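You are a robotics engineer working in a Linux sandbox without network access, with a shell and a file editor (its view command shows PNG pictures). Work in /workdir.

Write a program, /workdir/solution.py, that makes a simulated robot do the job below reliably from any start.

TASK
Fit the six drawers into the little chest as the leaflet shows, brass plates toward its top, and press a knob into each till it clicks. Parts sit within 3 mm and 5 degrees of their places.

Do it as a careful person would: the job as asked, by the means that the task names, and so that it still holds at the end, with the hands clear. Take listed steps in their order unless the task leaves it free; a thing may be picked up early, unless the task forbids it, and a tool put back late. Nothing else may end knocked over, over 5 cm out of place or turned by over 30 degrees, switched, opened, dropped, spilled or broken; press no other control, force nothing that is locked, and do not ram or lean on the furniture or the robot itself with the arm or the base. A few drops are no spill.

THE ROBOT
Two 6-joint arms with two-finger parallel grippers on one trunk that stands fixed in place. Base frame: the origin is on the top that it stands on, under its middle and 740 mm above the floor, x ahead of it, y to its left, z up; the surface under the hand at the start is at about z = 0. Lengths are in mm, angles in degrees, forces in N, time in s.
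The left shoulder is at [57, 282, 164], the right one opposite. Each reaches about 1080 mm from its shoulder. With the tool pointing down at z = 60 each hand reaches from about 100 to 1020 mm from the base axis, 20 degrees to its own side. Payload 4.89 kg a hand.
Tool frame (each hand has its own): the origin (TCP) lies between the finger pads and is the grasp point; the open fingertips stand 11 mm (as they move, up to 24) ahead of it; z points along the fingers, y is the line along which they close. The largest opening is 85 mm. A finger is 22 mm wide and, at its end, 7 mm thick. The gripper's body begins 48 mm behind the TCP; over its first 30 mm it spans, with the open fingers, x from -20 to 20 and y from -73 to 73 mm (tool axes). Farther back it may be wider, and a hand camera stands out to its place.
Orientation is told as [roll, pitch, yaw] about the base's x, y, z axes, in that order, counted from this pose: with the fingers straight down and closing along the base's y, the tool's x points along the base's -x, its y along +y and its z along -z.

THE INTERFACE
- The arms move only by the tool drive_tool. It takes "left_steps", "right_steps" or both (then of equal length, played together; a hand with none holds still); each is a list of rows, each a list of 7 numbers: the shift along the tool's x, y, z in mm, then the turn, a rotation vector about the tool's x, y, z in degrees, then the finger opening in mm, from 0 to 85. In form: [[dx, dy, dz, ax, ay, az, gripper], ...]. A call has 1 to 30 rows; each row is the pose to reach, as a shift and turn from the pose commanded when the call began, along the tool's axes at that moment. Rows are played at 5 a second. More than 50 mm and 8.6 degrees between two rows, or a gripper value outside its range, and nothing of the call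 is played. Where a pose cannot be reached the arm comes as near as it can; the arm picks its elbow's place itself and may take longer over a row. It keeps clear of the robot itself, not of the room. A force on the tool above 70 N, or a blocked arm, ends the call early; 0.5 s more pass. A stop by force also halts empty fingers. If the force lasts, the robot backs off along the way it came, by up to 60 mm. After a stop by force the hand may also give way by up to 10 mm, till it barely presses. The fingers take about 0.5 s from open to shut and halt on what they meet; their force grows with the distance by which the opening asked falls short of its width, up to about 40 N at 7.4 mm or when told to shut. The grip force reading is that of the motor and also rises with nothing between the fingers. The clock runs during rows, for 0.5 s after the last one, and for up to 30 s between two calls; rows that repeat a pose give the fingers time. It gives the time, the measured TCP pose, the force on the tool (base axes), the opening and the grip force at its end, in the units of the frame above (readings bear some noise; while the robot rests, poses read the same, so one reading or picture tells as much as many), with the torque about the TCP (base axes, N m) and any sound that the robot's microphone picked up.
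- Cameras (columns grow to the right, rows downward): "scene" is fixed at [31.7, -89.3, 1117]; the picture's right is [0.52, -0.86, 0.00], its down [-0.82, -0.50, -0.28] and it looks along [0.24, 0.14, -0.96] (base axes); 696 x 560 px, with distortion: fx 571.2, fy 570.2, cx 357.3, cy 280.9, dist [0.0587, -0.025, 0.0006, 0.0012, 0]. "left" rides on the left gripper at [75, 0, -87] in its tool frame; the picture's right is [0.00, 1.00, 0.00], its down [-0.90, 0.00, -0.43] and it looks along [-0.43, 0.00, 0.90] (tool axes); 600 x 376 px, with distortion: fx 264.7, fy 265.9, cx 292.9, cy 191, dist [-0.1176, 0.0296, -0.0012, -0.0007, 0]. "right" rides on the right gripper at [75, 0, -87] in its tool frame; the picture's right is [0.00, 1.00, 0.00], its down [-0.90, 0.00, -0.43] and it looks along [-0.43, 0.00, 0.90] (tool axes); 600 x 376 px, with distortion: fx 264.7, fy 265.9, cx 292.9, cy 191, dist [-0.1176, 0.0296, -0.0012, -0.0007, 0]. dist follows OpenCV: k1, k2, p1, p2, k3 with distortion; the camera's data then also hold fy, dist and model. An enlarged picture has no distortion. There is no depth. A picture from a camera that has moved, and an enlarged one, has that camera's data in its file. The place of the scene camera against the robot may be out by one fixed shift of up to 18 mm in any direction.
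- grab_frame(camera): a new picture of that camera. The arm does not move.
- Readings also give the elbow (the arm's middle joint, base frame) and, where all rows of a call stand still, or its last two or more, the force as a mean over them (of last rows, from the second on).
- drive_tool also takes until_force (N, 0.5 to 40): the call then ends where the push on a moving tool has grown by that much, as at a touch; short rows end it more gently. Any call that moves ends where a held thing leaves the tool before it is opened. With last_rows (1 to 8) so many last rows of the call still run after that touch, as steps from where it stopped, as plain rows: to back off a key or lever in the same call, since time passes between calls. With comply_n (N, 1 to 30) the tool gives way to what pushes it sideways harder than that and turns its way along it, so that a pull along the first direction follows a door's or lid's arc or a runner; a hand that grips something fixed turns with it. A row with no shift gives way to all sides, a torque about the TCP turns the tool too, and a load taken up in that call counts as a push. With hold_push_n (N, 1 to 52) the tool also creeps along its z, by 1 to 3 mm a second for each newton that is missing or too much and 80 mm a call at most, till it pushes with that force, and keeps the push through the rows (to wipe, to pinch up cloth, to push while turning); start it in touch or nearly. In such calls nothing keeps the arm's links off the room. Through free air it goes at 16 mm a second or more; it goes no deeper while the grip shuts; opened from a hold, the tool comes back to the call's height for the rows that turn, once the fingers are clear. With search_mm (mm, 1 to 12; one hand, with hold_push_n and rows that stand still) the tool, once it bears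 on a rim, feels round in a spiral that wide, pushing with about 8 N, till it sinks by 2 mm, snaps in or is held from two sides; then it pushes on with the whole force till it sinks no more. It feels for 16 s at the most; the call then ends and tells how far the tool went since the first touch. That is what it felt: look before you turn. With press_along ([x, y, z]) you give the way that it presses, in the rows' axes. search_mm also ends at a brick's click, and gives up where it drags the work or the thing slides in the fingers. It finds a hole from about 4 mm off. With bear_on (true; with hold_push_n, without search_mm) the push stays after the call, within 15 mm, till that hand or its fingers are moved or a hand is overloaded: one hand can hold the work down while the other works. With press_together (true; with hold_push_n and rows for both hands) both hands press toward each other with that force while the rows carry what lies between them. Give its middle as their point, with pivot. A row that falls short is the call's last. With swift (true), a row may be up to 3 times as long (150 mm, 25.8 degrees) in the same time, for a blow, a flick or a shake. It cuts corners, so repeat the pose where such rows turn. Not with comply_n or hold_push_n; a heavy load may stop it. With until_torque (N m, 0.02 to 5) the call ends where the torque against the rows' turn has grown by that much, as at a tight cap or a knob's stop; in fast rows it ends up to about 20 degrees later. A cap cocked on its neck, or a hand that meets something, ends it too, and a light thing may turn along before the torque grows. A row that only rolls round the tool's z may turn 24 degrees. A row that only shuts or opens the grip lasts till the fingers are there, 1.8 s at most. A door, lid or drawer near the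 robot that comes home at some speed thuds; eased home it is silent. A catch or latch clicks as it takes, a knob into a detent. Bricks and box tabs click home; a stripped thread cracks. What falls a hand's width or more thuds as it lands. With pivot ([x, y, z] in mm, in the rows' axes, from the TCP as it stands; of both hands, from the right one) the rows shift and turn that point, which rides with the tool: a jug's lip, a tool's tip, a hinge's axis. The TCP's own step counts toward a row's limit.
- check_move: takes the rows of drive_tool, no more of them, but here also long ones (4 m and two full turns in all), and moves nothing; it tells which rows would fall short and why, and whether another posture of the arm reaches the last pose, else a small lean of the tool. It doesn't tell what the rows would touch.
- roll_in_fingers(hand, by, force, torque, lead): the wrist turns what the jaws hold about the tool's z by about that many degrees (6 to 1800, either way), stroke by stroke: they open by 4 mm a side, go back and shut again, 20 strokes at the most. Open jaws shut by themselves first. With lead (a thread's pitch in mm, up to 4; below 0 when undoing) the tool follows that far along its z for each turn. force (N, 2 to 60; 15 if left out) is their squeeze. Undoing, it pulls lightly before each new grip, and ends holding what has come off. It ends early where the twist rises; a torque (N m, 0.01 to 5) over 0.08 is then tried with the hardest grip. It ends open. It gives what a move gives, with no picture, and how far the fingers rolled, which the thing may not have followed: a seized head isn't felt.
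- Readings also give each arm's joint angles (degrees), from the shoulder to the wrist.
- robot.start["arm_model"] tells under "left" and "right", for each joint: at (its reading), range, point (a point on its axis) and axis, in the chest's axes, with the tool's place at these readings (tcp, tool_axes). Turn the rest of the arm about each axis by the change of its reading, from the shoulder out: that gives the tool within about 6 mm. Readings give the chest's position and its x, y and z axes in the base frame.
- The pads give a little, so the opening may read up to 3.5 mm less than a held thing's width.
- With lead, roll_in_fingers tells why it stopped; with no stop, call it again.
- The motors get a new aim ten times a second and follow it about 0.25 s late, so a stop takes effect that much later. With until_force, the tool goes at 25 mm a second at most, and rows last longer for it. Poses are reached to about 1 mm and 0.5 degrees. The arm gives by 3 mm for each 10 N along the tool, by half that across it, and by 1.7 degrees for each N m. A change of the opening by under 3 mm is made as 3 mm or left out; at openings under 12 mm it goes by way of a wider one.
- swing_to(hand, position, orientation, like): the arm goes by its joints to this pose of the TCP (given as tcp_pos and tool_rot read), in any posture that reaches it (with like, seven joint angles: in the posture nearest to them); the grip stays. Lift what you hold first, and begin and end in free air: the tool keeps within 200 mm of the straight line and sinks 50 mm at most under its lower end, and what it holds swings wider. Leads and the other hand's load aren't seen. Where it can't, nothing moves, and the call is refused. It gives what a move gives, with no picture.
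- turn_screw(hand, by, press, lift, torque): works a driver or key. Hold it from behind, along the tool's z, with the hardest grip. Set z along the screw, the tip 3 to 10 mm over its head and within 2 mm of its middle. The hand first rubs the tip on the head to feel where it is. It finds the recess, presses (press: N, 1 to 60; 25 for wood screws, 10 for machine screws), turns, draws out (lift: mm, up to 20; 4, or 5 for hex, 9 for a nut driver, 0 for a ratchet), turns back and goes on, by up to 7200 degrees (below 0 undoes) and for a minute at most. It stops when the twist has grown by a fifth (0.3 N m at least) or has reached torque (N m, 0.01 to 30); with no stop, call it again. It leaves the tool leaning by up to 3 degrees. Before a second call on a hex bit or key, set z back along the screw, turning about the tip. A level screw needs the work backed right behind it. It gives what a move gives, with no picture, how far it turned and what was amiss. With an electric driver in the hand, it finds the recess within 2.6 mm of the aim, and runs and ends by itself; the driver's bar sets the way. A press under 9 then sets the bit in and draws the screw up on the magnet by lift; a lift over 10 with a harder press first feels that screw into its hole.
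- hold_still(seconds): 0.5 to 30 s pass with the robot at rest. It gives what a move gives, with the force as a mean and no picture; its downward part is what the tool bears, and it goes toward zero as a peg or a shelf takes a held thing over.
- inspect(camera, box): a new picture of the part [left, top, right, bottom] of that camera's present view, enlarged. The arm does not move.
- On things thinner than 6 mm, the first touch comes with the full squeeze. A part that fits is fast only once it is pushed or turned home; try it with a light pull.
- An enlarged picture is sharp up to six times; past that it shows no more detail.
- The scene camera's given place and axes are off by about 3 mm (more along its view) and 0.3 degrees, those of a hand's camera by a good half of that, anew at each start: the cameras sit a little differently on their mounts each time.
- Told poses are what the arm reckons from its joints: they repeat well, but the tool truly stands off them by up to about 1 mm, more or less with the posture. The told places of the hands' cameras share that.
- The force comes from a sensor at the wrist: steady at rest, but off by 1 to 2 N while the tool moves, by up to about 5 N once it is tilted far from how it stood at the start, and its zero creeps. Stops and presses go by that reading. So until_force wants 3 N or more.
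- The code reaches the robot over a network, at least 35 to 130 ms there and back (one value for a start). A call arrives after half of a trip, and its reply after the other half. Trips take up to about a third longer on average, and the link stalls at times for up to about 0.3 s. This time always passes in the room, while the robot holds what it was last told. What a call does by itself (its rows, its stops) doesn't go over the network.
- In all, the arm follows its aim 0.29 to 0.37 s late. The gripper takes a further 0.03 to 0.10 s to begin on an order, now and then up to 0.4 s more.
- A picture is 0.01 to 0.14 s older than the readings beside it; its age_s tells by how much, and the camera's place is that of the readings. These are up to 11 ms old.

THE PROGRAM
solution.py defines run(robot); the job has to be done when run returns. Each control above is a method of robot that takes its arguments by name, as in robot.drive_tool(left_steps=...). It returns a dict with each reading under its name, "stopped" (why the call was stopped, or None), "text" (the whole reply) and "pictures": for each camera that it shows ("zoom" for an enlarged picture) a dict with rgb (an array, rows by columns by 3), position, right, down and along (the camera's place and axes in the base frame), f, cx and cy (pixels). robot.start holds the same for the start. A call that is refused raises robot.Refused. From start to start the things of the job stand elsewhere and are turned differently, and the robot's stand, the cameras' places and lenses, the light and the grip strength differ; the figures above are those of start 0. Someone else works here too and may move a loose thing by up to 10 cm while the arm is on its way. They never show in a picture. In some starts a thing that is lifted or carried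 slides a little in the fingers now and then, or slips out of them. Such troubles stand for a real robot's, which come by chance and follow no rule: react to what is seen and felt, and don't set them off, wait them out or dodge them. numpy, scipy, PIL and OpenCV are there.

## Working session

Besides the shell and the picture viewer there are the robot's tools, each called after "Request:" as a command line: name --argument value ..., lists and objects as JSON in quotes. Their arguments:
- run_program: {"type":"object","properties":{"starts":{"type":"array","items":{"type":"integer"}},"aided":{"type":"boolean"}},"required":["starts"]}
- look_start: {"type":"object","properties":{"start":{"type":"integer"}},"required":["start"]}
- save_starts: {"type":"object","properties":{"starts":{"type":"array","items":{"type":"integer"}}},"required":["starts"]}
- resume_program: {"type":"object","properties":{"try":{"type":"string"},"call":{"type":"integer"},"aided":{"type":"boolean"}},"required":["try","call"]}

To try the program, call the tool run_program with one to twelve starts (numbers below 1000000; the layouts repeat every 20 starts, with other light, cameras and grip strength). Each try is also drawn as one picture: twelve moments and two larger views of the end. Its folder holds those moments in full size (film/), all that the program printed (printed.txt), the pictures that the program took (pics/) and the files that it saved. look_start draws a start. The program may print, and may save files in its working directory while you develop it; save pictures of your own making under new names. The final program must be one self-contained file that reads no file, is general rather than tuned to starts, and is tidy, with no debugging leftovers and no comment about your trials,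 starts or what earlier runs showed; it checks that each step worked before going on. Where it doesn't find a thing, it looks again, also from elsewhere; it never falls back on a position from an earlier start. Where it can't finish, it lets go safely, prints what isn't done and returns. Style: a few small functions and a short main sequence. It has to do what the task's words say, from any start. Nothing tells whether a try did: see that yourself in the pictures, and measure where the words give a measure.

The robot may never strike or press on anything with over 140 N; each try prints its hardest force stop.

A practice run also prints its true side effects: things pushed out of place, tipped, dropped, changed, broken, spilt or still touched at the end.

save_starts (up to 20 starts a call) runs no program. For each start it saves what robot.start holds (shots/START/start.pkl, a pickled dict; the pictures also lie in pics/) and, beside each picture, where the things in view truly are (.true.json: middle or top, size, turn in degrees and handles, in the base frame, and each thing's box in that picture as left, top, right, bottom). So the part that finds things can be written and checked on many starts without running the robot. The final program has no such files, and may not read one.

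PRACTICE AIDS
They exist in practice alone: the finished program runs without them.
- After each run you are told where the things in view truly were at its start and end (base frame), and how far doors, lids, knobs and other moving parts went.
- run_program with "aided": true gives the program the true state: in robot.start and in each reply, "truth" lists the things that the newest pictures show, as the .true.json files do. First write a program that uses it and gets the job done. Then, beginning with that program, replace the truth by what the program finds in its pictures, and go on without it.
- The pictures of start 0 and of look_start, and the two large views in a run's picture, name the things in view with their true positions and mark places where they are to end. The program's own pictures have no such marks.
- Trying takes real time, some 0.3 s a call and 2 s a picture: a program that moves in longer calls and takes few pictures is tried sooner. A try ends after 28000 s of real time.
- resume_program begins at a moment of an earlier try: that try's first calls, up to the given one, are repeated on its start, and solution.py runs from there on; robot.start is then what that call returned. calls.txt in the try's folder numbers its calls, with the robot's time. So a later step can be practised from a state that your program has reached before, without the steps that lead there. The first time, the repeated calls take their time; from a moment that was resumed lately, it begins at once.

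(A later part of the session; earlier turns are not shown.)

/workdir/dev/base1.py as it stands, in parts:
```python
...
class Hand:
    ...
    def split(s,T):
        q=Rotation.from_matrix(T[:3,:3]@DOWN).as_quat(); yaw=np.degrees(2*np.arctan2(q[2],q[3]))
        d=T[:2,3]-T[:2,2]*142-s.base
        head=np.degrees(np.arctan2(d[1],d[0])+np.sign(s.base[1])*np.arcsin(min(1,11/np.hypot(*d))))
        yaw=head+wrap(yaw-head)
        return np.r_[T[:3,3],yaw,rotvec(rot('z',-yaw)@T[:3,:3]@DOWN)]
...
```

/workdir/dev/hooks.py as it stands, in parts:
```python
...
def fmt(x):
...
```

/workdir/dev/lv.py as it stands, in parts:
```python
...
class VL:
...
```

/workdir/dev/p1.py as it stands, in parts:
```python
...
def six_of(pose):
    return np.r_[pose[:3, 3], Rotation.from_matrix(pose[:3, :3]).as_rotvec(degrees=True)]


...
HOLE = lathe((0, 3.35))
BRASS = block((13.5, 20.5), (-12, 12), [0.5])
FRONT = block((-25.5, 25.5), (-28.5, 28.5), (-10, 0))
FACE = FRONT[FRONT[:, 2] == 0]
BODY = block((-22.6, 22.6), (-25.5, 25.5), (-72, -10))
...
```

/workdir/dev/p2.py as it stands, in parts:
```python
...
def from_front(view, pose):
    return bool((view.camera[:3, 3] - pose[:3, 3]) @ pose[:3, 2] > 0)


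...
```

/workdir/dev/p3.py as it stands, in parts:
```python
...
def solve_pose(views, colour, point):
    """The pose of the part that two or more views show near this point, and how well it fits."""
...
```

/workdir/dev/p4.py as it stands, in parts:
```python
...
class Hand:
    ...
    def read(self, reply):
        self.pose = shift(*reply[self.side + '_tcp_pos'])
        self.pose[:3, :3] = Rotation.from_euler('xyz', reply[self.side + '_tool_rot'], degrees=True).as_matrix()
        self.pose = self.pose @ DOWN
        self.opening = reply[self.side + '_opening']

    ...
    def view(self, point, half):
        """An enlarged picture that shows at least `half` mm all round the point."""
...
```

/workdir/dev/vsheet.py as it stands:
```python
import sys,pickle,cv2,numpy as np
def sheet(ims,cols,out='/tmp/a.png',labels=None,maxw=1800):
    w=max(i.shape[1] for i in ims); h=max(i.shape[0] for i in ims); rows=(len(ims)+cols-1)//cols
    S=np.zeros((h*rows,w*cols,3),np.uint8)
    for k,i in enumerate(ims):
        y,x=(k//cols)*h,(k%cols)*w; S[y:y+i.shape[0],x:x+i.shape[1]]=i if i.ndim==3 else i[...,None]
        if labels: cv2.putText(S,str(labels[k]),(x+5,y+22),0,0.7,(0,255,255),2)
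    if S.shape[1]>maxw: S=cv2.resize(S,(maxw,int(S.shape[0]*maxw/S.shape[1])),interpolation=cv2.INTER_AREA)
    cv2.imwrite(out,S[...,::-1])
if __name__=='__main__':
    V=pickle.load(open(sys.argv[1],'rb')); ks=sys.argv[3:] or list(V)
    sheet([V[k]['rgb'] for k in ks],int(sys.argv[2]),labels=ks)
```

```bash
cd /workdir; ls; ls dev; cat dev/final.sh; cat dev/build.sh; grep -n "def features" -B25 -A30 dev/p2.py; grep -n "def from_front" -A12 dev/*.py
```

```text
dev
pics
runs
shots
solution.py
start0
aided.py
bak
base0.py
base1.py
build.sh
cols.py
drop.py
ed.py
ev.sh
fake.py
final.sh
fit1.py
hooks.py
lv.py
meas.py
meas2.py
off.py
p1.py
p2.py
p3.py
p4.py
p5.py
sheet.py
sum.sh
t_edge.py
t_like.py
t_like2.py
t_tone.py
t_tone2.py
tone.py
tplan.py
vsheet.py
#!/bin/bash
cd /workdir; cat dev/p1.py dev/p2.py dev/p3.py dev/p4.py dev/p5.py | grep -v '^ *note\(_drive\|_view\)\?(' > solution.py
python3 -c "import ast;ast.parse(open('solution.py').read())"; python3 -m pyflakes solution.py 2>/dev/null; wc -l solution.py; grep -n note solution.py
#!/bin/bash
cd /workdir; cat dev/p1.py dev/p2.py dev/p3.py dev/p4.py dev/p5.py dev/hooks.py "$@" > solution.py; python3 -c "import ast;ast.parse(open('solution.py').read())"; python3 -m pyflakes solution.py 2>/dev/null; wc -l solution.py
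186-        poses = [pose_in(units * spread, view) for view in views]
187-        matches = [match_edges(view, pose, features(view, pose), reach) for view, pose in zip(views, poses)]
188-        slack = max(0.25, reach / 4)
189-
190-        def residuals(units):
191-            errors = [misses(units, view, *match[:3]) / slack for view, match in zip(views, matches)]
192-            robust = [np.sign(e) * np.sqrt(np.log1p(e * e) * match[3] / 4) for e, match in zip(errors, matches)]
193-            return np.concatenate(robust + [units])
194-
195-        units = least_squares(residuals, units, method='lm', max_nfev=150).x
196-    hits = np.concatenate([(abs(misses(units, view, *match[:3])) < 0.7) * (match[3] > 0.3)
197-                           for view, match in zip(views, matches)])
198-    return units * spread, hits.sum() / (len(hits) + 3)
199-
200-
201-def shape_of(colour):
202-    return KNOB if colour == 'knob' else DRAWER
203-
204-
205-def from_front(view, pose):
206-    return bool((view.camera[:3, 3] - pose[:3, 3]) @ pose[:3, 2] > 0)
207-
208-
209-def refine(views, colour, guess, spread=(4, 4, 4, 8, 8, 8), reaches=(4, 2, 1, 1), body=False, axes=np.eye(4)):
210-    """A part's pose near the guess, from its edges. The spread is given along the axes."""
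211:    def features(view, pose):
212-        if colour == 'knob':
213-            cue = view.shade / 2 + view.shares[colour]
214-            return [(HEAD, cue), (COLLAR, cue), *[(PEG, None)] * body][::1 if from_front(view, pose) else -1]
215-        paint = view.shares[colour] + (view.glare / 2 if colour == 'pink' else 0)
216-        marks = [(HOLE, view.shade), (BRASS, None), *[(FACE, None)] * body]
217-        return marks * from_front(view, pose) + [(FRONT, paint), *[(BODY, None)] * body]
218-
219-    def pose_in(change, view=None):
220-        return frame @ step(change) @ local
221-
222-    frame = placed_at(axes, guess[:3, 3])
223-    local = inv(frame) @ guess
224-    change, share = fit_edges(views, features, pose_in, spread, reaches)
225-    return pose_in(change), share
226-
227-
228-def refine_chest(views, guess, cells, spread, reaches=(3, 1.5, 1)):
229-    """The chest's pose near the guess from its open cells, and the correction of the camera's mount.
230-
231-    The spread has six values for the chest and six for the mount.
232-    """
233-    def pose_in(change, view):
234-        return view.camera @ inv(step(change[6:])) @ inv(view.camera) @ guess @ step(change[:6])
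235-
236:    def features(view, pose):
237-        return [(carry(cell, CELL), 2 * view.shade) for cell in cells]
238-
239-    change, share = fit_edges(views, features, pose_in, spread, reaches)
240-    return guess @ step(change[:6]), step(change[6:]), share
dev/p2.py:205:def from_front(view, pose):
dev/p2.py-206-    return bool((view.camera[:3, 3] - pose[:3, 3]) @ pose[:3, 2] > 0)
dev/p2.py-207-
dev/p2.py-208-
dev/p2.py-209-def refine(views, colour, guess, spread=(4, 4, 4, 8, 8, 8), reaches=(4, 2, 1, 1), body=False, axes=np.eye(4)):
dev/p2.py-210-    """A part's pose near the guess, from its edges. The spread is given along the axes."""
dev/p2.py-211-    def features(view, pose):
dev/p2.py-212-        if colour == 'knob':
dev/p2.py-213-            cue = view.shade / 2 + view.shares[colour]
dev/p2.py-214-            return [(HEAD, cue), (COLLAR, cue), *[(PEG, None)] * body][::1 if from_front(view, pose) else -1]
dev/p2.py-215-        paint = view.shares[colour] + (view.glare / 2 if colour == 'pink' else 0)
dev/p2.py-216-        marks = [(HOLE, view.shade), (BRASS, None), *[(FACE, None)] * body]
dev/p2.py-217-        return marks * from_front(view, pose) + [(FRONT, paint), *[(BODY, None)] * body]
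```

```bash
cd /workdir; grep -n "def pick_up" -A70 dev/p5.py; ps aux | grep python | head
```

```text
454:def pick_up(bench, hand, part, grip):
455-    """Looks at the part once more from just above it, grips it and lifts it."""
456-    bench.travel(hand, part.pose @ grip.pose @ shift(z=-50), min(OPEN, grip.width + 12))
457-    view = hand.view(part.pose[:3, 3], 15 + 1.3 * part.shape.size)
458-    lean = 0.3 if tilt(part.pose) < 1 else 3
459-    pose, share = refine([view], part.colour, part.pose, (2, 2, 0.7, lean, lean, 3))
460-    note('hover', part.colour, six_of(inv(part.pose) @ pose), share)
461-    if share < 0.4 or part.distance(pose) > 5:
462-        raise Setback('a part is not where it was')
463-    grasp = placed_at(part.pose, pose[:3, 3]) @ grip.pose if part.shape.round else pose @ grip.pose
464-    hand.move(grasp @ shift(z=-32))
465-    hand.feel_to(grasp, 6, 4)
466-    x, _, z = carry(inv(hand.pose), grasp[:3, 3])
467-    if z > 3.5:
468-        raise Setback('the fingers met something on the way in')
469-    hand.jaws(0)
470-    if abs(hand.opening - grip.width) > 4:
471-        raise Setback('the fingers did not close on the part')
472-    hand.load, hand.held, part.pressed = part, shift(x, 0, z) @ inv(grip.pose), False
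473-    hand.move(drawn_out(part, part.pose) @ grasp)
474-
475-
476-def measure_load(hand, view=None):
477-    """Finds anew how the part sits in the fingers, between which it can slide and swing."""
478-    part, guess = hand.load, hand.pose @ hand.held
479-    view = view or hand.view(carry(guess, (0, 0, -0.5 * part.shape.size)), 1.6 * part.shape.size)
480-    spread = (0.5, 0.5, 4, 0, 0, 0) if part.shape is KNOB else (3, 1, 3, 1, 3, 1)
481-    pitches = [0] if part.shape is KNOB else [0, 12, -12, 25, -25]
482-    axes = level(hand.pose)
483-    best = guess, 0.45
484-    for pitch, slide in product(pitches, (0, -5, 5)):
485-        frame = placed_at(axes, carry(guess, (0, 0, part.shape.middle)))
486-        start = frame @ shift(z=slide) @ turn(y=pitch) @ inv(frame) @ guess
487-        pose, share = refine([view], part.colour, start, spread, (5, 2.5, 1.5, 1), True, axes)
488-        best = (pose, share) if share > best[1] + 0.03 else best
489-        if best[1] > 0.92:
490-            break
491-    note('load', part.colour, six_of(inv(guess) @ best[0]), best[1], pitch, slide)
492-    hand.held = inv(hand.pose) @ best[0]
493-
494-
495-def let_go(hand):
496-    part, hand.load = hand.load, None
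497-    part.pose = hand.pose @ hand.held
498-    hand.jaws(min(OPEN, hand.opening + 7))
499-    hand.move(hand.aim @ shift(z=-55))
500-
501-
502-def set_down(bench, hand, goal):
503-    """Lowers the load at the goal until it touches, and lets go."""
504-    bench.travel(hand, shift(z=15) @ goal @ inv(hand.held))
505-    measure_load(hand)
506-    hand.move(shift(z=10) @ goal @ inv(hand.held))
507-    hand.feel_to(shift(z=-1) @ goal @ inv(hand.held), 4)
508-    let_go(hand)
509-
510-
511-def look_past_load(bench, hand, goal, rise, back, target, half):
512-    """Holds the part above and beside its goal; a view of the target, with the part masked out."""
513-    above = shift(z=rise) @ goal @ inv(hand.held)
514-    bench.travel(hand, shift(*-back * level(above)[:3, 0]) @ above)
515-    view = hand.view(target, half)
516-    measure_load(hand, view if hand.load.shape is KNOB else None)
517-    return view.masking(hand.load.pieces(hand.pose @ hand.held))
518-
519-
520-def pecks(hand, pitch):
521-    """Shifts to try until a part enters, most of them along the pads, where its place is least sure."""
522-    offsets = (0, 0), (1, 0), (-1, 0), (0, 1), (0, -1), (2, 0), (-2, 0), (3, 0), (-3, 0)
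523-    return [shift(*level(hand.aim)[:3, :2] @ offset * pitch) for offset in offsets]
524-
agent     6722  0.0  0.0   4320  2660 ?        S    17:31   0:00 grep python
```

```bash
cd /workdir; cat /tmp/t4.py; ls runs | tail -14; ls runs/017_start211 | head; ls runs/017_start211/* | head -30; grep -n "hover" runs/017_start211/printed.txt | head -40
```

```text
exec(open('/workdir/dev/lv.py').read().replace("__main__","x"))
import glob,re
from multiprocessing import Pool
src=open('/workdir/dev/p2.py').read(); src=src[src.index('def refine('):src.index('def refine_chest')]
old_refine=refine
exec(src.replace('''        marks = [(HOLE, view.shade), (BRASS, None), *[(FACE, None)] * body]
        return marks * from_front(view, pose) + [(FRONT, paint), *[(BODY, None)] * body]''','''        if not from_front(view, pose):
            return [(BODY, None), (FRONT, paint)]
        return [(HOLE, view.shade), (BRASS, None), *[(FACE, None)] * body, (FRONT, paint), *[(BODY, None)] * body]'''))
new_refine=refine
def job(d):
    global refine
    out=[]; V=None; last={}
    for l in open(d+'/log.txt'):
        m=re.match(r'# examine (\w+) \[([^\]]*)\] (\d) (.*) ([\d.-]+) v(\d+)',l)
        if m and m[1]!='knob' and 'None' not in l and ('tilt' in m[4]):
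            V=V or VL(d.split('/')[-1]); k=int(m[6]); n=min(3,int(m[3])); pt=np.array([float(x) for x in m[2].split()])
            vs=V[k-n+1:k+1]; r=[]
            for refine in (old_refine,new_refine): r.append(solve_pose(vs,m[1],pt))
            if r[0][0] is None or r[1][0] is None: out.append(f'{d[-12:]} v{k} none {r[0][1]:.2f} {r[1][1]:.2f}'); continue
            e=six_of(inv(r[0][0])@r[1][0])
            if r[1][1]>0.55: last[m[1]]=r[1][0]
            if any(not from_front(v,r[0][0]) for v in vs) or norm(e)>1: out.append(f'{d[-12:]} v{k} {m[1]} tilt {tilt(r[0][0]):.0f} {r[0][1]:.2f}>{r[1][1]:.2f} d {norm(e[:3]):.1f} {norm(e[3:]):.1f}')
        m=re.match(r'# hover (\w+) \[([^\]]*)\] ([\d.]+) v(\d+)',l)
        if m and m[1] in last:
            P=last.pop(m[1]); v=V[int(m[4])]
            if not from_front(v,P):
                r=[f([v],m[1],P,(2,2,.7,3,3,3)) for f in (old_refine,new_refine)]
                out.append(f'{d[-12:]} v{m[4]} HOVER {r[0][1]:.2f}>{r[1][1]:.2f} '+fmt(six_of(inv(P)@r[0][0]))+fmt(six_of(inv(P)@r[1][0])))
    return out
with Pool(8) as p:
    R=[x for o in p.map(job,sorted(glob.glob('/workdir/runs/01[3-7]_start*')),1) for x in o]
open('/tmp/t4.out','w').write('\n'.join(R))
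print(len(R))
016_start159
016_start161
017_start200
017_start201
017_start203
017_start205
017_start207
017_start209
017_start211
017_start212
017_start213
017_start215
017_start217
017_start219
calls.txt
film
film.png
log.txt
pics
printed.txt
solution.py
views.pkl
runs/017_start211/calls.txt
runs/017_start211/film.png
runs/017_start211/log.txt
runs/017_start211/printed.txt
runs/017_start211/solution.py
runs/017_start211/views.pkl

runs/017_start211/film:
00_0s.png
01_53s.png
02_92s.png
03_164s.png
04_231s.png
05_363s.png
06_506s.png
07_736s.png
08_863s.png
09_1072s.png
10_1252s.png
11_1486s.png

runs/017_start211/pics:
000_left.json
000_left.png
000_right.json
000_right.png
000_scene.json
000_scene.png
008_zoom.json
008_zoom.png
```

```bash
cd /workdir; cat dev/hooks.py; sed -n 120,200p dev/p2.py
```

```text
# ================================================================ development hooks
import pickle, time, traceback
VIEWS = []
CAP = 2000


def fmt(x):
    if isinstance(x, np.ndarray) and x.shape == (4, 4):
        if x[2, 2] < -0.3:
            return '<%s yaw %.0f tilt %.0f>' % (fmt(x[:3, 3]), bearing(x[:, 1]) - 90, tilt(x @ DOWN)) + ('' if tilt(x @ DOWN) < 1 else 'v')
        return '<%s>' % fmt(six_of(x)) if tilt(x) < 8 else '<%s tilt %.0f to %.0f xz %.2f>' % (fmt(x[:3, 3]), tilt(x), bearing(x[:, 2]), x[2, 0])
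    if isinstance(x, (np.ndarray, list, tuple)):
        return '[' + ' '.join(fmt(v) for v in x) + ']'
    if isinstance(x, (float, np.floating)):
        return ('%.2f' if abs(x) < 1 else '%.1f') % x
    return str(x)


def note(*a):
    with open('log.txt', 'a') as f:
        print('#', *map(fmt, a), 'v%d' % (len(VIEWS) - 1), file=f)


def note_drive(hand, poses, reply, feel):
    if reply['clock'] > CAP:
        raise RuntimeError('time cap')
    extra = [l for l in reply['text'].split('\n') if not l.startswith(('left_', 'right_', 'chest ', 'clock', hand.side + ' joints'))]
    with open('log.txt', 'a') as f:
        print(' ', hand.side[0], reply['clock'], fmt(hand.pose), 'err', fmt(hand.pose[:3, 3] - poses[-1][:3, 3]), 'F', fmt(reply[hand.side + '_ft_force']), 'o', hand.opening,
              *(['feel'] if feel else []), extra or '', file=f)


def note_view(hand, view):
    VIEWS.append(dict(jpg=cv2.imencode('.png', np.uint8(view.rgb))[1], camera=view.camera, focal=view.focal, centre=view.centre, cast=view.cast,
                      blockers=view.blockers, tool=hand.pose, side=hand.side, held=hand.held if hand.load else None, opening=hand.opening))


real_run = run


def run(robot):
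    t0 = time.process_time()
    try:
        real_run(robot)
    except RuntimeError as e:
        print(e)
    except Exception:
        print(traceback.format_exc()[-900:])
    finally:
        pickle.dump(VIEWS, open('views.pkl', 'wb'))
        lines = open('log.txt').read().split('\n')
        print('cpu %.0f' % (time.process_time() - t0), 'setbacks', sum(l.startswith('# SETBACK') for l in lines))
        mask = cv2.morphologyEx(np.uint8(self.shares[colour] > 0.5), cv2.MORPH_OPEN, np.ones((3, 3)))
        _, _, stats, pixels = cv2.connectedComponentsWithStats(mask)
        return list(zip(pixels[1:], stats[1:, cv2.CC_STAT_AREA]))


# ---------------------------------------------------------------- poses from edges

def outline(view, pose, piece, spacing=6):
    """Points on the outline of a convex piece, and their outward normals in the picture."""
    pixels = view.project(carry(pose, piece))
    ring = cv2.convexHull(np.float32(pixels), returnPoints=False)[:, 0]
    ring = np.r_[ring, ring[0]]
    sides = np.diff(pixels[ring], axis=0)
    run = np.r_[0, np.cumsum(norm(sides, axis=1) + 1e-6)]
    count = int(np.clip(run[-1] / spacing, 12, 120))
    at = (np.arange(count) + 0.5) * run[-1] / count
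    along = sides[np.searchsorted(run, at) - 1]
    normals = along[:, ::-1] * [1, -1] / (norm(along, axis=1, keepdims=True) + 1e-6)
    return np.stack([np.interp(at, run, piece[ring, axis]) for axis in range(3)], axis=1), normals


def nearest_edges(view, pixels, normals, reach, cue):
    """The best edge within reach along each normal, and its weight. The cue is higher on its inside."""
    steps = np.arange(-reach - 4, reach + 4.1, 0.5)
    lines = pixels[:, None] + normals[:, None] * steps[:, None]
    band = lines[:, :, None] + (normals[:, ::-1] * [1, -1])[:, None, None] * np.arange(-2, 3)[:, None]
    slope = norm(gaussian_filter1d(np.sqrt(sample(view.rgb, band).mean(axis=2) + 2), 2, axis=1, order=1), axis=2)
    merit = slope * (slope >= np.roll(slope, 1, 1)) * (slope >= np.roll(slope, -1, 1)) * (abs(steps) <= reach)
    if cue is not None:
        cues = sample(cue, band).mean(axis=2)
        merit *= np.clip(2 * (np.roll(cues, 6, 1) - np.roll(cues, -6, 1)), 0, 1)
    rows = np.arange(len(pixels))
    best = np.clip((merit * np.exp(-(steps / reach) ** 2 / 2)).argmax(axis=1), 1, len(steps) - 2)
    before, peak, after = (slope[rows, best + k] for k in (-1, 0, 1))
    offset = steps[best] + np.clip(0.25 * (after - before) / (2 * peak - before - after + 1e-9), -0.5, 0.5)
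    return pixels + normals * offset[:, None], np.clip(merit[rows, best] / 0.08 - 0.25, 0, 1)


def match_edges(view, pose, features, reach):
    """Model points, found edge points, normals and weights; each feature hides those after it."""
    free = cv2.erode(view.free, np.ones((5, 5)), borderValue=0)
    matches = []
    for piece, cue in features:
        points, normals = outline(view, pose, piece)
        pixels = view.project(carry(pose, points))
        seen = sample(free, pixels[:, None])[:, 0] > 0.99
        found, weights = nearest_edges(view, pixels, normals, max(2, reach * view.scale(pose[:3, 3])), cue)
        matches.append([values[seen] for values in (points, found, normals, weights)])
        fill(free, view.project(carry(pose, piece)), 0)
    return [np.concatenate(values) for values in zip(*matches)]


def fit_edges(views, features, pose_in, spread, reaches):
    """The changes, each within about its spread, that lay the features on the pictures' edges.

    pose_in(changes, view) gives the model's pose and features(view, pose) its (piece, cue) pairs.
    Also returns the share of the outline that has an edge under it.
    """
    spread = np.array(spread, float)
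    units = np.zeros(len(spread))

    def misses(units, view, points, found, normals):
        pose = pose_in(units * spread, view)
        return ((view.project(carry(pose, points)) - found) * normals).sum(axis=1) / view.scale(pose[:3, 3])

    for reach in reaches:
        poses = [pose_in(units * spread, view) for view in views]
        matches = [match_edges(view, pose, features(view, pose), reach) for view, pose in zip(views, poses)]
        slack = max(0.25, reach / 4)

        def residuals(units):
            errors = [misses(units, view, *match[:3]) / slack for view, match in zip(views, matches)]
            robust = [np.sign(e) * np.sqrt(np.log1p(e * e) * match[3] / 4) for e, match in zip(errors, matches)]
            return np.concatenate(robust + [units])

        units = least_squares(residuals, units, method='lm', max_nfev=150).x
    hits = np.concatenate([(abs(misses(units, view, *match[:3])) < 0.7) * (match[3] > 0.3)
                           for view, match in zip(views, matches)])
    return units * spread, hits.sum() / (len(hits) + 3)
```

```bash
cd /workdir; grep -n "hover\|SETBACK" runs/017_start211/log.txt | head -50; cat dev/lv.py; grep -n "^FRONT\|^BODY\|^FACE\|^DRAWER" -A1 dev/p1.py; grep -n "refine(" dev/p*.py; grep -n "hover" runs/01[3-7]*/log.txt | awk '{s=$(NF-1); if (s<0.6) print}' | head -50
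```

```text
53:# hover purple [0.28 0.02 0.45 0.03 -0.01 0.05] 0.98 v25
73:# hover blue [-0.47 -0.30 0.46 -0.11 -0.02 0.06] 0.98 v30
79:# SETBACK blue a part slipped out of the fingers v30
102:# hover blue [-0.54 0.76 -0.16 0.57 1.2 -1.5] 0.32 v42
103:# SETBACK blue a part is not where it was v42
131:# hover blue [0.34 0.34 -0.09 -0.04 0.71 -0.08] 0.33 v56
132:# SETBACK blue a part is not where it was v56
204:# hover blue [-0.29 -0.13 -0.09 -0.69 0.75 1.4] 0.32 v88
205:# SETBACK blue a part is not where it was v88
274:# hover blue [0.07 0.34 -0.12 0.01 0.90 0.15] 0.37 v120
275:# SETBACK blue a part is not where it was v120
343:# hover blue [-0.60 0.64 -0.16 0.05 -0.65 -0.30] 0.45 v151
365:# hover blue [-0.43 0.41 0.95 0.25 -0.71 0.16] 0.98 v156
383:# hover blue [0.36 -0.08 0.95 0.03 0.14 -0.13] 0.98 v160
405:# hover pink [-0.82 0.21 0.73 0.04 0.01 -0.00] 0.98 v165
425:# hover yellow [-0.05 0.07 0.48 0.06 0.03 0.11] 0.98 v170
445:# hover red [0.09 -0.19 0.66 0.07 0.07 0.28] 0.98 v175
464:# hover green [-0.24 0.02 0.72 -0.06 -0.03 -0.14] 0.96 v180
483:# hover knob [-0.18 -0.01 0.28 0.01 -0.05 0.15] 0.95 v185
500:# hover knob [-0.12 0.08 0.20 0.00 -0.05 0.15] 0.95 v187
519:# hover knob [-0.24 -0.14 0.39 0.03 -0.03 0.18] 0.95 v189
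539:# hover knob [0.27 0.15 0.24 -0.02 -0.02 -0.17] 0.77 v191
556:# hover knob [-0.19 0.11 0.09 0.01 -0.03 0.06] 0.80 v193
573:# hover knob [0.25 0.22 0.24 -0.01 0.01 -0.06] 0.84 v195
import pickle,sys,time,os
sys.path.insert(0,'/workdir/dev')
from vsheet import sheet
for f in('p1','p2','p3','p4','p5'): exec(open(f'/workdir/dev/{f}.py').read())
src=open('/workdir/dev/hooks.py').read(); exec(src[src.index('def fmt'):src.index('def note(')])
def note(*a): print('#',*map(fmt,a))
np.set_printoptions(precision=2,suppress=True,linewidth=200)
class VL:
    def __init__(s,run):
        import glob
        s.raw=pickle.load(open(glob.glob(f'/workdir/runs/{run}*/views.pkl')[0] if '_' in run else sorted(glob.glob(f'/workdir/runs/*_start{run}/views.pkl'))[-1],'rb'))
        s.cast={p['side']:p['cast'] for p in s.raw}
    def __len__(s): return len(s.raw)
    def __getitem__(s,k):
        if isinstance(k,slice): return [s[i] for i in range(*k.indices(len(s)))]
        p=s.raw[k]; v=View(np.float32(cv2.imdecode(p['jpg'],1)),p['camera'],p['focal'],p['centre'],s.cast[p['side']] if k<4 else p['cast'],p['blockers']); v.p=p; return v
def draw(v,items=(),gamma=0.8):
    im=(255*(v.rgb/255)**gamma).astype(np.uint8).copy()
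    for pose,pieces,col in items:
        for pc in pieces:
            h=cv2.convexHull(np.rint(v.project(carry(pose,pc))*16).astype(np.int32)); cv2.polylines(im,[h],True,col,1,cv2.LINE_AA,4)
    return im
if __name__=='__main__' and len(sys.argv)>2:
    V=VL(sys.argv[1]); ks=[int(k) for k in sys.argv[3:]]
    sheet([draw(V[k],gamma=1) for k in ks],int(sys.argv[2]),labels=ks,maxw=1500)
110:FRONT = block((-25.5, 25.5), (-28.5, 28.5), (-10, 0))
111:FACE = FRONT[FRONT[:, 2] == 0]
112:BODY = block((-22.6, 22.6), (-25.5, 25.5), (-72, -10))
113-WALLS = [BODY[BODY[:, 0] < 0], BODY[BODY[:, 1] < 0], BODY[BODY[:, 1] > 0], BODY[BODY[:, 2] < -10]]
114:DRAWER = Shape([FRONT], [HOLE, BRASS], WALLS, middle=-5, size=39, round=False)
115-
--
125:DRAWER_IN_CELL, KNOB_IN_DRAWER = shift(z=10), shift(z=14)
126-SLOTS = [shift(-34.5, side * y, -45) for side in (-1, 1) for y in (200, 270, 340)]
dev/p2.py:209:def refine(views, colour, guess, spread=(4, 4, 4, 8, 8, 8), reaches=(4, 2, 1, 1), body=False, axes=np.eye(4)):
dev/p3.py:139:        pose, share = refine(views, colour, guess, reaches=reaches, body=body)
dev/p5.py:459:    pose, share = refine([view], part.colour, part.pose, (2, 2, 0.7, lean, lean, 3))
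dev/p5.py:487:        pose, share = refine([view], part.colour, start, spread, (5, 2.5, 1.5, 1), True, axes)
dev/p5.py:570:    seen, share = refine([view], drawer.colour, drawer.pose, (1.5, 1.5, 0.3, 0, 0, 1), (3, 1.5, 1))
dev/p5.py:588:    pose, share = refine([view], part.colour, home, spread, (3, 1.5, 1))
runs/013_start120/log.txt:160:# hover blue [0.62 -0.61 0.06 -0.00 -0.01 -0.86] 0.07 v54
runs/013_start120/log.txt:358:# hover green [-0.34 -0.87 -0.07 0.03 0.42 -0.23] 0.57 v114
runs/013_start121/log.txt:81:# hover blue [1.8 -2.3 0.25 0.04 0.05 2.2] 0.26 v33
runs/013_start122/log.txt:556:# hover knob [0.05 -0.29 0.22 -1.1 1.3 0.31] 0.56 v145
runs/013_start123/log.txt:75:# hover purple [-0.54 0.01 0.10 -0.30 0.91 0.25] 0.40 v32
runs/014_start128/log.txt:70:# hover blue [-0.28 0.08 -0.02 -0.00 0.00 0.12] 0.00 v28
runs/014_start130/log.txt:68:# hover blue [0.70 -0.46 0.07 -0.00 -0.01 -0.05] 0.08 v28
runs/014_start131/log.txt:89:# hover pink [-0.11 -0.38 -0.02 0.00 0.00 -0.49] 0.02 v33
runs/014_start133/log.txt:231:# hover knob [1.5 -0.20 0.41 -1.8 -0.92 -0.41] 0.59 v70
runs/014_start134/log.txt:278:# hover knob [1.1 0.69 0.22 0.97 -2.4 0.16] 0.54 v79
runs/014_start136/log.txt:192:# hover knob [-0.16 -0.00 -0.06 -0.28 0.16 0.22] 0.58 v61
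runs/014_start139/log.txt:255:# hover knob [-0.76 0.34 -1.5 -0.15 2.2 0.03] 0.44 v77
runs/014_start139/log.txt:437:# hover knob [0.53 0.33 0.04 -1.1 1.5 0.27] 0.54 v118
runs/014_start139/log.txt:463:# hover knob [0.00 -0.00 0.00 0.00 -0.00 -0.00] 0.00 v124
runs/015_start140/log.txt:108:# hover pink [0.30 -0.29 -0.01 -0.00 0.00 -0.39] 0.00 v38
runs/015_start142/log.txt:317:# hover knob [0.09 -0.59 0.00 -0.41 -1.6 -0.06] 0.49 v95
runs/015_start142/log.txt:388:# hover knob [0.00 -0.00 0.00 -0.00 0.00 0.00] 0.00 v108
runs/015_start143/log.txt:71:# hover blue [-3.1 -0.67 -0.00 -0.00 0.00 1.9] 0.09 v28
runs/015_start143/log.txt:337:# hover knob [0.01 1.5 -0.08 2.9 -1.0 0.08] 0.53 v109
runs/015_start143/log.txt:653:# hover knob [0.13 -0.04 -0.20 0.26 -1.5 -0.17] 0.53 v191
runs/015_start144/log.txt:269:# hover knob [0.52 0.36 -0.04 -0.27 1.5 0.00] 0.52 v76
runs/015_start146/log.txt:69:# hover blue [-3.7 0.57 -0.10 0.00 0.02 -0.13] 0.14 v28
runs/015_start146/log.txt:285:# hover knob [0.38 0.33 -0.04 0.55 0.54 -0.11] 0.47 v86
runs/015_start148/log.txt:298:# hover knob [1.8 -0.95 0.89 0.49 0.80 0.17] 0.58 v89
runs/015_start150/log.txt:68:# hover blue [-0.02 -0.49 0.01 -0.00 -0.00 0.04] 0.11 v28
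runs/015_start150/log.txt:319:# hover knob [0.85 0.35 -0.15 0.83 0.44 -0.05] 0.56 v91
runs/015_start157/log.txt:90:# hover pink [-1.6 0.36 -0.13 0.00 0.01 -0.24] 0.06 v34
runs/016_start141/log.txt:456:# hover knob [0.02 -2.2 1.2 1.3 -1.8 0.05] 0.37 v129
runs/016_start143/log.txt:95:# hover blue [-0.12 0.54 1.1 0.10 -0.65 -0.73] 0.59 v37
runs/016_start143/log.txt:472:# hover knob [1.9 -0.04 -0.26 -2.3 -3.7 -0.28] 0.54 v128
runs/016_start151/log.txt:96:# hover purple [1.1 -0.65 1.2 -0.05 -0.26 -0.35] 0.04 v42
runs/016_start151/log.txt:114:# hover purple [-0.05 0.01 0.16 -0.34 0.06 -0.88] 0.44 v51
runs/016_start154/log.txt:225:# hover knob [0.39 -0.92 -0.27 -0.10 0.08 -0.11] 0.51 v65
runs/016_start155/log.txt:318:# hover knob [-0.83 0.37 -1.1 -0.08 -2.0 0.16] 0.57 v81
runs/016_start156/log.txt:95:# hover pink [-0.43 1.8 -0.03 0.01 -0.00 -0.54] 0.09 v36
runs/016_start159/log.txt:162:# hover red [0.72 -0.23 0.12 0.29 -0.74 0.01] 0.43 v54
runs/017_start211/log.txt:102:# hover blue [-0.54 0.76 -0.16 0.57 1.2 -1.5] 0.32 v42
runs/017_start211/log.txt:131:# hover blue [0.34 0.34 -0.09 -0.04 0.71 -0.08] 0.33 v56
runs/017_start211/log.txt:204:# hover blue [-0.29 -0.13 -0.09 -0.69 0.75 1.4] 0.32 v88
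runs/017_start211/log.txt:274:# hover blue [0.07 0.34 -0.12 0.01 0.90 0.15] 0.37 v120
runs/017_start211/log.txt:343:# hover blue [-0.60 0.64 -0.16 0.05 -0.65 -0.30] 0.45 v151
```

```bash
cd /workdir; cat > /tmp/t5.py <<'EOF'
exec(open('/workdir/dev/lv.py').read().replace("__main__","x"))
import re
src=open('/workdir/dev/p2.py').read(); src=src[src.index('def refine('):src.index('def refine_chest')]
old_refine=refine
exec(src.replace('''        marks = [(HOLE, view.shade), (BRASS, None), *[(FACE, None)] * body]
        return marks * from_front(view, pose) + [(FRONT, paint), *[(BODY, None)] * body]''','''        if not from_front(view, pose):
            return [(BODY, None), (FRONT, paint)]
        return [(HOLE, view.shade), (BRASS, None), *[(FACE, None)] * body, (FRONT, paint), *[(BODY, None)] * body]'''))
new_refine=refine
for run,ks in [('017_start211',(42,56,88,120,151)),('013_start123',(32,)),('016_start143',(37,)),('016_start151',(51,)),('016_start159',(54,))]:
    V=VL(run); L=open(f'/workdir/runs/{run}/log.txt').read().split('\n')
    for k in ks:
        i=[j for j,l in enumerate(L) if l.startswith('# hover') and l.endswith(f' v{k}')][0]
        col=L[i].split()[2]
        ex=[l for l in L[:i] if l.startswith('# examine '+col)][-1]
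        m=re.match(r'# examine (\w+) \[([^\]]*)\] (\d) (.*) ([\d.-]+) v(\d+)',ex)
        kk=int(m[6]); n=min(3,int(m[3])); pt=np.array([float(x) for x in m[2].split()])
        vs=V[kk-n+1:kk+1]; r=[]
        print(run,k,ex,flush=True)
        for refine in (old_refine,new_refine):
            t=time.time(); P,s=solve_pose(vs,col,pt)[:2]
            if P is None: print('   none',s); continue
            Q,h=refine([V[k]],col,P,(2,2,.7,3,3,3))
            print('   ',fmt(P),'%.2f'%s,'front',from_front(V[k],P),'hover %.2f'%h,fmt(six_of(inv(P)@Q)),'%.0fs'%(time.time()-t),flush=True)
EOF
OMP_NUM_THREADS=1 timeout 500 python3 /tmp/t5.py 2>&1 | grep -v '^#'; sed -n 100,175p dev/p3.py
```

```text
017_start211 42 # examine blue [333.2 188.2 65.0] 4 None 0 v41
   none 0
    <[333.9 242.0 13.6] yaw -156 tilt 1>v 0.39 front False hover 0.42 [-0.37 -0.55 -0.03 -0.13 -2.4 1.6] 2s
017_start211 56 # examine blue [340.4 183.2 65.0] 4 <[331.5 247.5 15.1] yaw -156 tilt 0> 0.62 v53
    <[331.5 247.5 15.1] yaw -156 tilt 0> 0.62 front False hover 0.33 [0.34 0.34 -0.09 -0.04 0.71 -0.08] 2s
    <[333.1 243.6 14.4] yaw -156 tilt 1>v 0.48 front False hover 0.59 [0.28 -0.10 0.25 0.15 0.64 -0.14] 2s
017_start211 88 # examine blue [340.6 182.9 65.0] 4 <[331.5 247.5 15.1] yaw -156 tilt 0> 0.63 v67
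    <[331.5 247.5 15.1] yaw -156 tilt 0> 0.63 front False hover 0.32 [-0.29 -0.13 -0.09 -0.69 0.75 1.4] 2s
    <[331.2 246.3 2.6] yaw -156 tilt 16>v 0.48 front False hover 0.33 [-1.2 0.64 0.04 -0.21 0.65 -0.40] 3s
017_start211 120 # examine blue [340.7 183.5 65.0] 4 <[331.6 247.7 15.0] yaw -156 tilt 0> 0.59 v99
    <[331.6 247.7 15.0] yaw -156 tilt 0> 0.59 front False hover 0.37 [0.07 0.34 -0.12 0.01 0.90 0.15] 2s
    <[333.3 243.8 14.0] yaw -156 tilt 1> 0.47 front False hover 0.58 [-0.28 -0.09 0.18 0.14 1.1 -0.06] 2s
017_start211 151 # examine blue [336.3 185.3 65.0] 4 <[336.1 238.2 41.8] yaw 23 tilt 2>v 0.28 v131
    <[336.1 238.2 41.8] yaw 23 tilt 2>v 0.28 front False hover 0.00 [0.00 0.00 0.00 -0.00 0.00 0.00] 2s
    <[332.6 244.5 14.8] yaw -156 tilt 1> 0.46 front False hover 0.68 [-0.83 -4.0 0.23 2.7 -2.7 -2.7] 3s
013_start123 32 # examine purple [400.0 258.7 65.0] 4 <[406.2 259.9 41.1] tilt 87 to -70 xz -1.00> 0.79 v31
    <[406.2 259.9 41.1] tilt 87 to -70 xz -1.00> 0.79 front False hover 0.40 [-0.54 0.01 0.10 -0.30 0.91 0.25] 6s
    <[406.1 259.9 40.9] tilt 87 to -70 xz -1.00> 0.82 front False hover 0.92 [-0.98 -0.20 0.37 0.09 -0.55 -0.16] 5s
016_start143 37 # examine blue [410.6 123.2 65.0] 4 <[416.6 132.3 40.7] tilt 87 to -80 xz -1.00> 0.80 v36
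    <[416.6 132.3 40.7] tilt 87 to -80 xz -1.00> 0.80 front False hover 0.59 [-0.12 0.54 1.1 0.10 -0.65 -0.73] 4s
    <[416.6 132.3 40.7] tilt 87 to -80 xz -1.00> 0.80 front False hover 0.78 [-0.80 -0.25 0.52 -0.15 -0.08 -0.56] 3s
016_start151 51 # examine purple [346.0 206.0 65.0] 4 <[347.5 211.0 37.3] tilt 88 to 63 xz -0.02> 0.62 v50
    <[347.5 211.0 37.3] tilt 88 to 63 xz -0.02> 0.62 front True hover 0.44 [-0.05 0.01 0.16 -0.34 0.06 -0.88] 4s
    <[349.7 209.6 39.0] tilt 89 to 63 xz -0.13> 0.61 front True hover 0.47 [0.54 0.11 0.55 -0.39 1.7 0.11] 4s
016_start159 54 # examine red [181.3 -306.3 65.0] 3 <[177.0 -304.6 46.6] tilt 92 to -173 xz 0.98> 0.78 v50
    <[177.0 -304.6 46.6] tilt 92 to -173 xz 0.98> 0.78 front False hover 0.43 [0.72 -0.23 0.12 0.29 -0.74 0.01] 6s
    <[177.0 -304.6 46.6] tilt 91 to -173 xz 0.98> 0.82 front False hover 0.90 [0.95 -0.01 0.30 -0.13 0.26 -0.29] 6s
        fill(mask, view.project(carry(pose, BODY)), 1)
        fill(mask, view.project(carry(pose, FRONT)), 0)
        wood, area = wood + np.vdot(mask, view.shares['wood']), area + np.vdot(mask, view.free)
    return (wood + 100) / (area + 100)


def attitudes(shape):
    """Orientations that cover all the ways a part can lie."""
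    spacing = 30 if shape.round else 18
    for slant in range(0, 181, spacing):
        for way in np.arange(0, 360, spacing / max(np.sin(np.radians(slant)), 0.05)):
            for yaw in range(0, 1 if shape.round else 360, spacing):
                yield turn(z=way) @ turn(y=slant) @ turn(z=yaw)


def rough_poses(cuts, colour):
    """Poses of all attitudes that put the part's paint where the cut-outs show it, the best first."""
    shape = shape_of(colour)
    aim = meeting_point(cuts, [centroid(cut.shares[colour]) for cut in cuts])
    poses = []
    for attitude in attitudes(shape):
        pose = shift(*aim) @ attitude @ shift(z=-shape.middle)
        drawn = meeting_point(cuts, [centroid(paint_mask(cut, shape, pose)) for cut in cuts])
        poses.append(shift(*(aim - drawn)) @ pose)
    return sorted((pose for pose in poses if carry(pose, shape.points)[:, 2].min() > -0.3 * shape.size),
                  key=lambda pose: -overlap(cuts, colour, pose))


def solve_pose(views, colour, point):
    """The pose of the part that two or more views show near this point, and how well it fits."""
    shape = shape_of(colour)
    sights = [(view, pixel) for view in views if (pixel := nearest_patch(view, colour, point)) is not None]
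    if len(sights) < 2:
        return None, 0
    middle = meeting_point(*zip(*sights))
    guesses = rough_poses([view.around(middle, 1.4 * shape.size, 64) for view in views], colour)
    cuts = [view.around(middle, 1.4 * shape.size, 160) for view in views]

    def rated(guess, views, reaches, body):
        pose, share = refine(views, colour, guess, reaches=reaches, body=body)
        fit = (share + overlap(cuts, colour, pose)) / 2
        if shape is KNOB:       # outside a hole it rests in few ways
            return pose, fit + 0.1 * max(0, 1 - abs(tilt(pose) - np.array([66, 90, 180])).min() / 20)
        return pose, fit - 0.2 * body * (1 - woodiness(views, pose))

    count, reaches = (20, (2, 1)) if shape is KNOB else (5, (4, 2))
    fits = sorted((rated(guess, cuts, reaches, False) for guess in guesses[:count]), key=lambda fit: -fit[1])
    twins = [pose @ shift(z=shape.middle) @ turn(*half_turn) @ shift(z=-shape.middle)       # their paint looks alike
             for pose, _ in fits[:2] for half_turn in np.r_[[[0, 0, 0]], 180 * np.eye(3)]]
    fits = [rated(twin, views, (2.5, 1.5, 1), True) for twin in twins
            if carry(twin, shape.points)[:, 2].min() > -8 and overlap(cuts, colour, twin) > 0.25]
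    return max(fits, key=lambda fit: fit[1], default=(None, 0))
```

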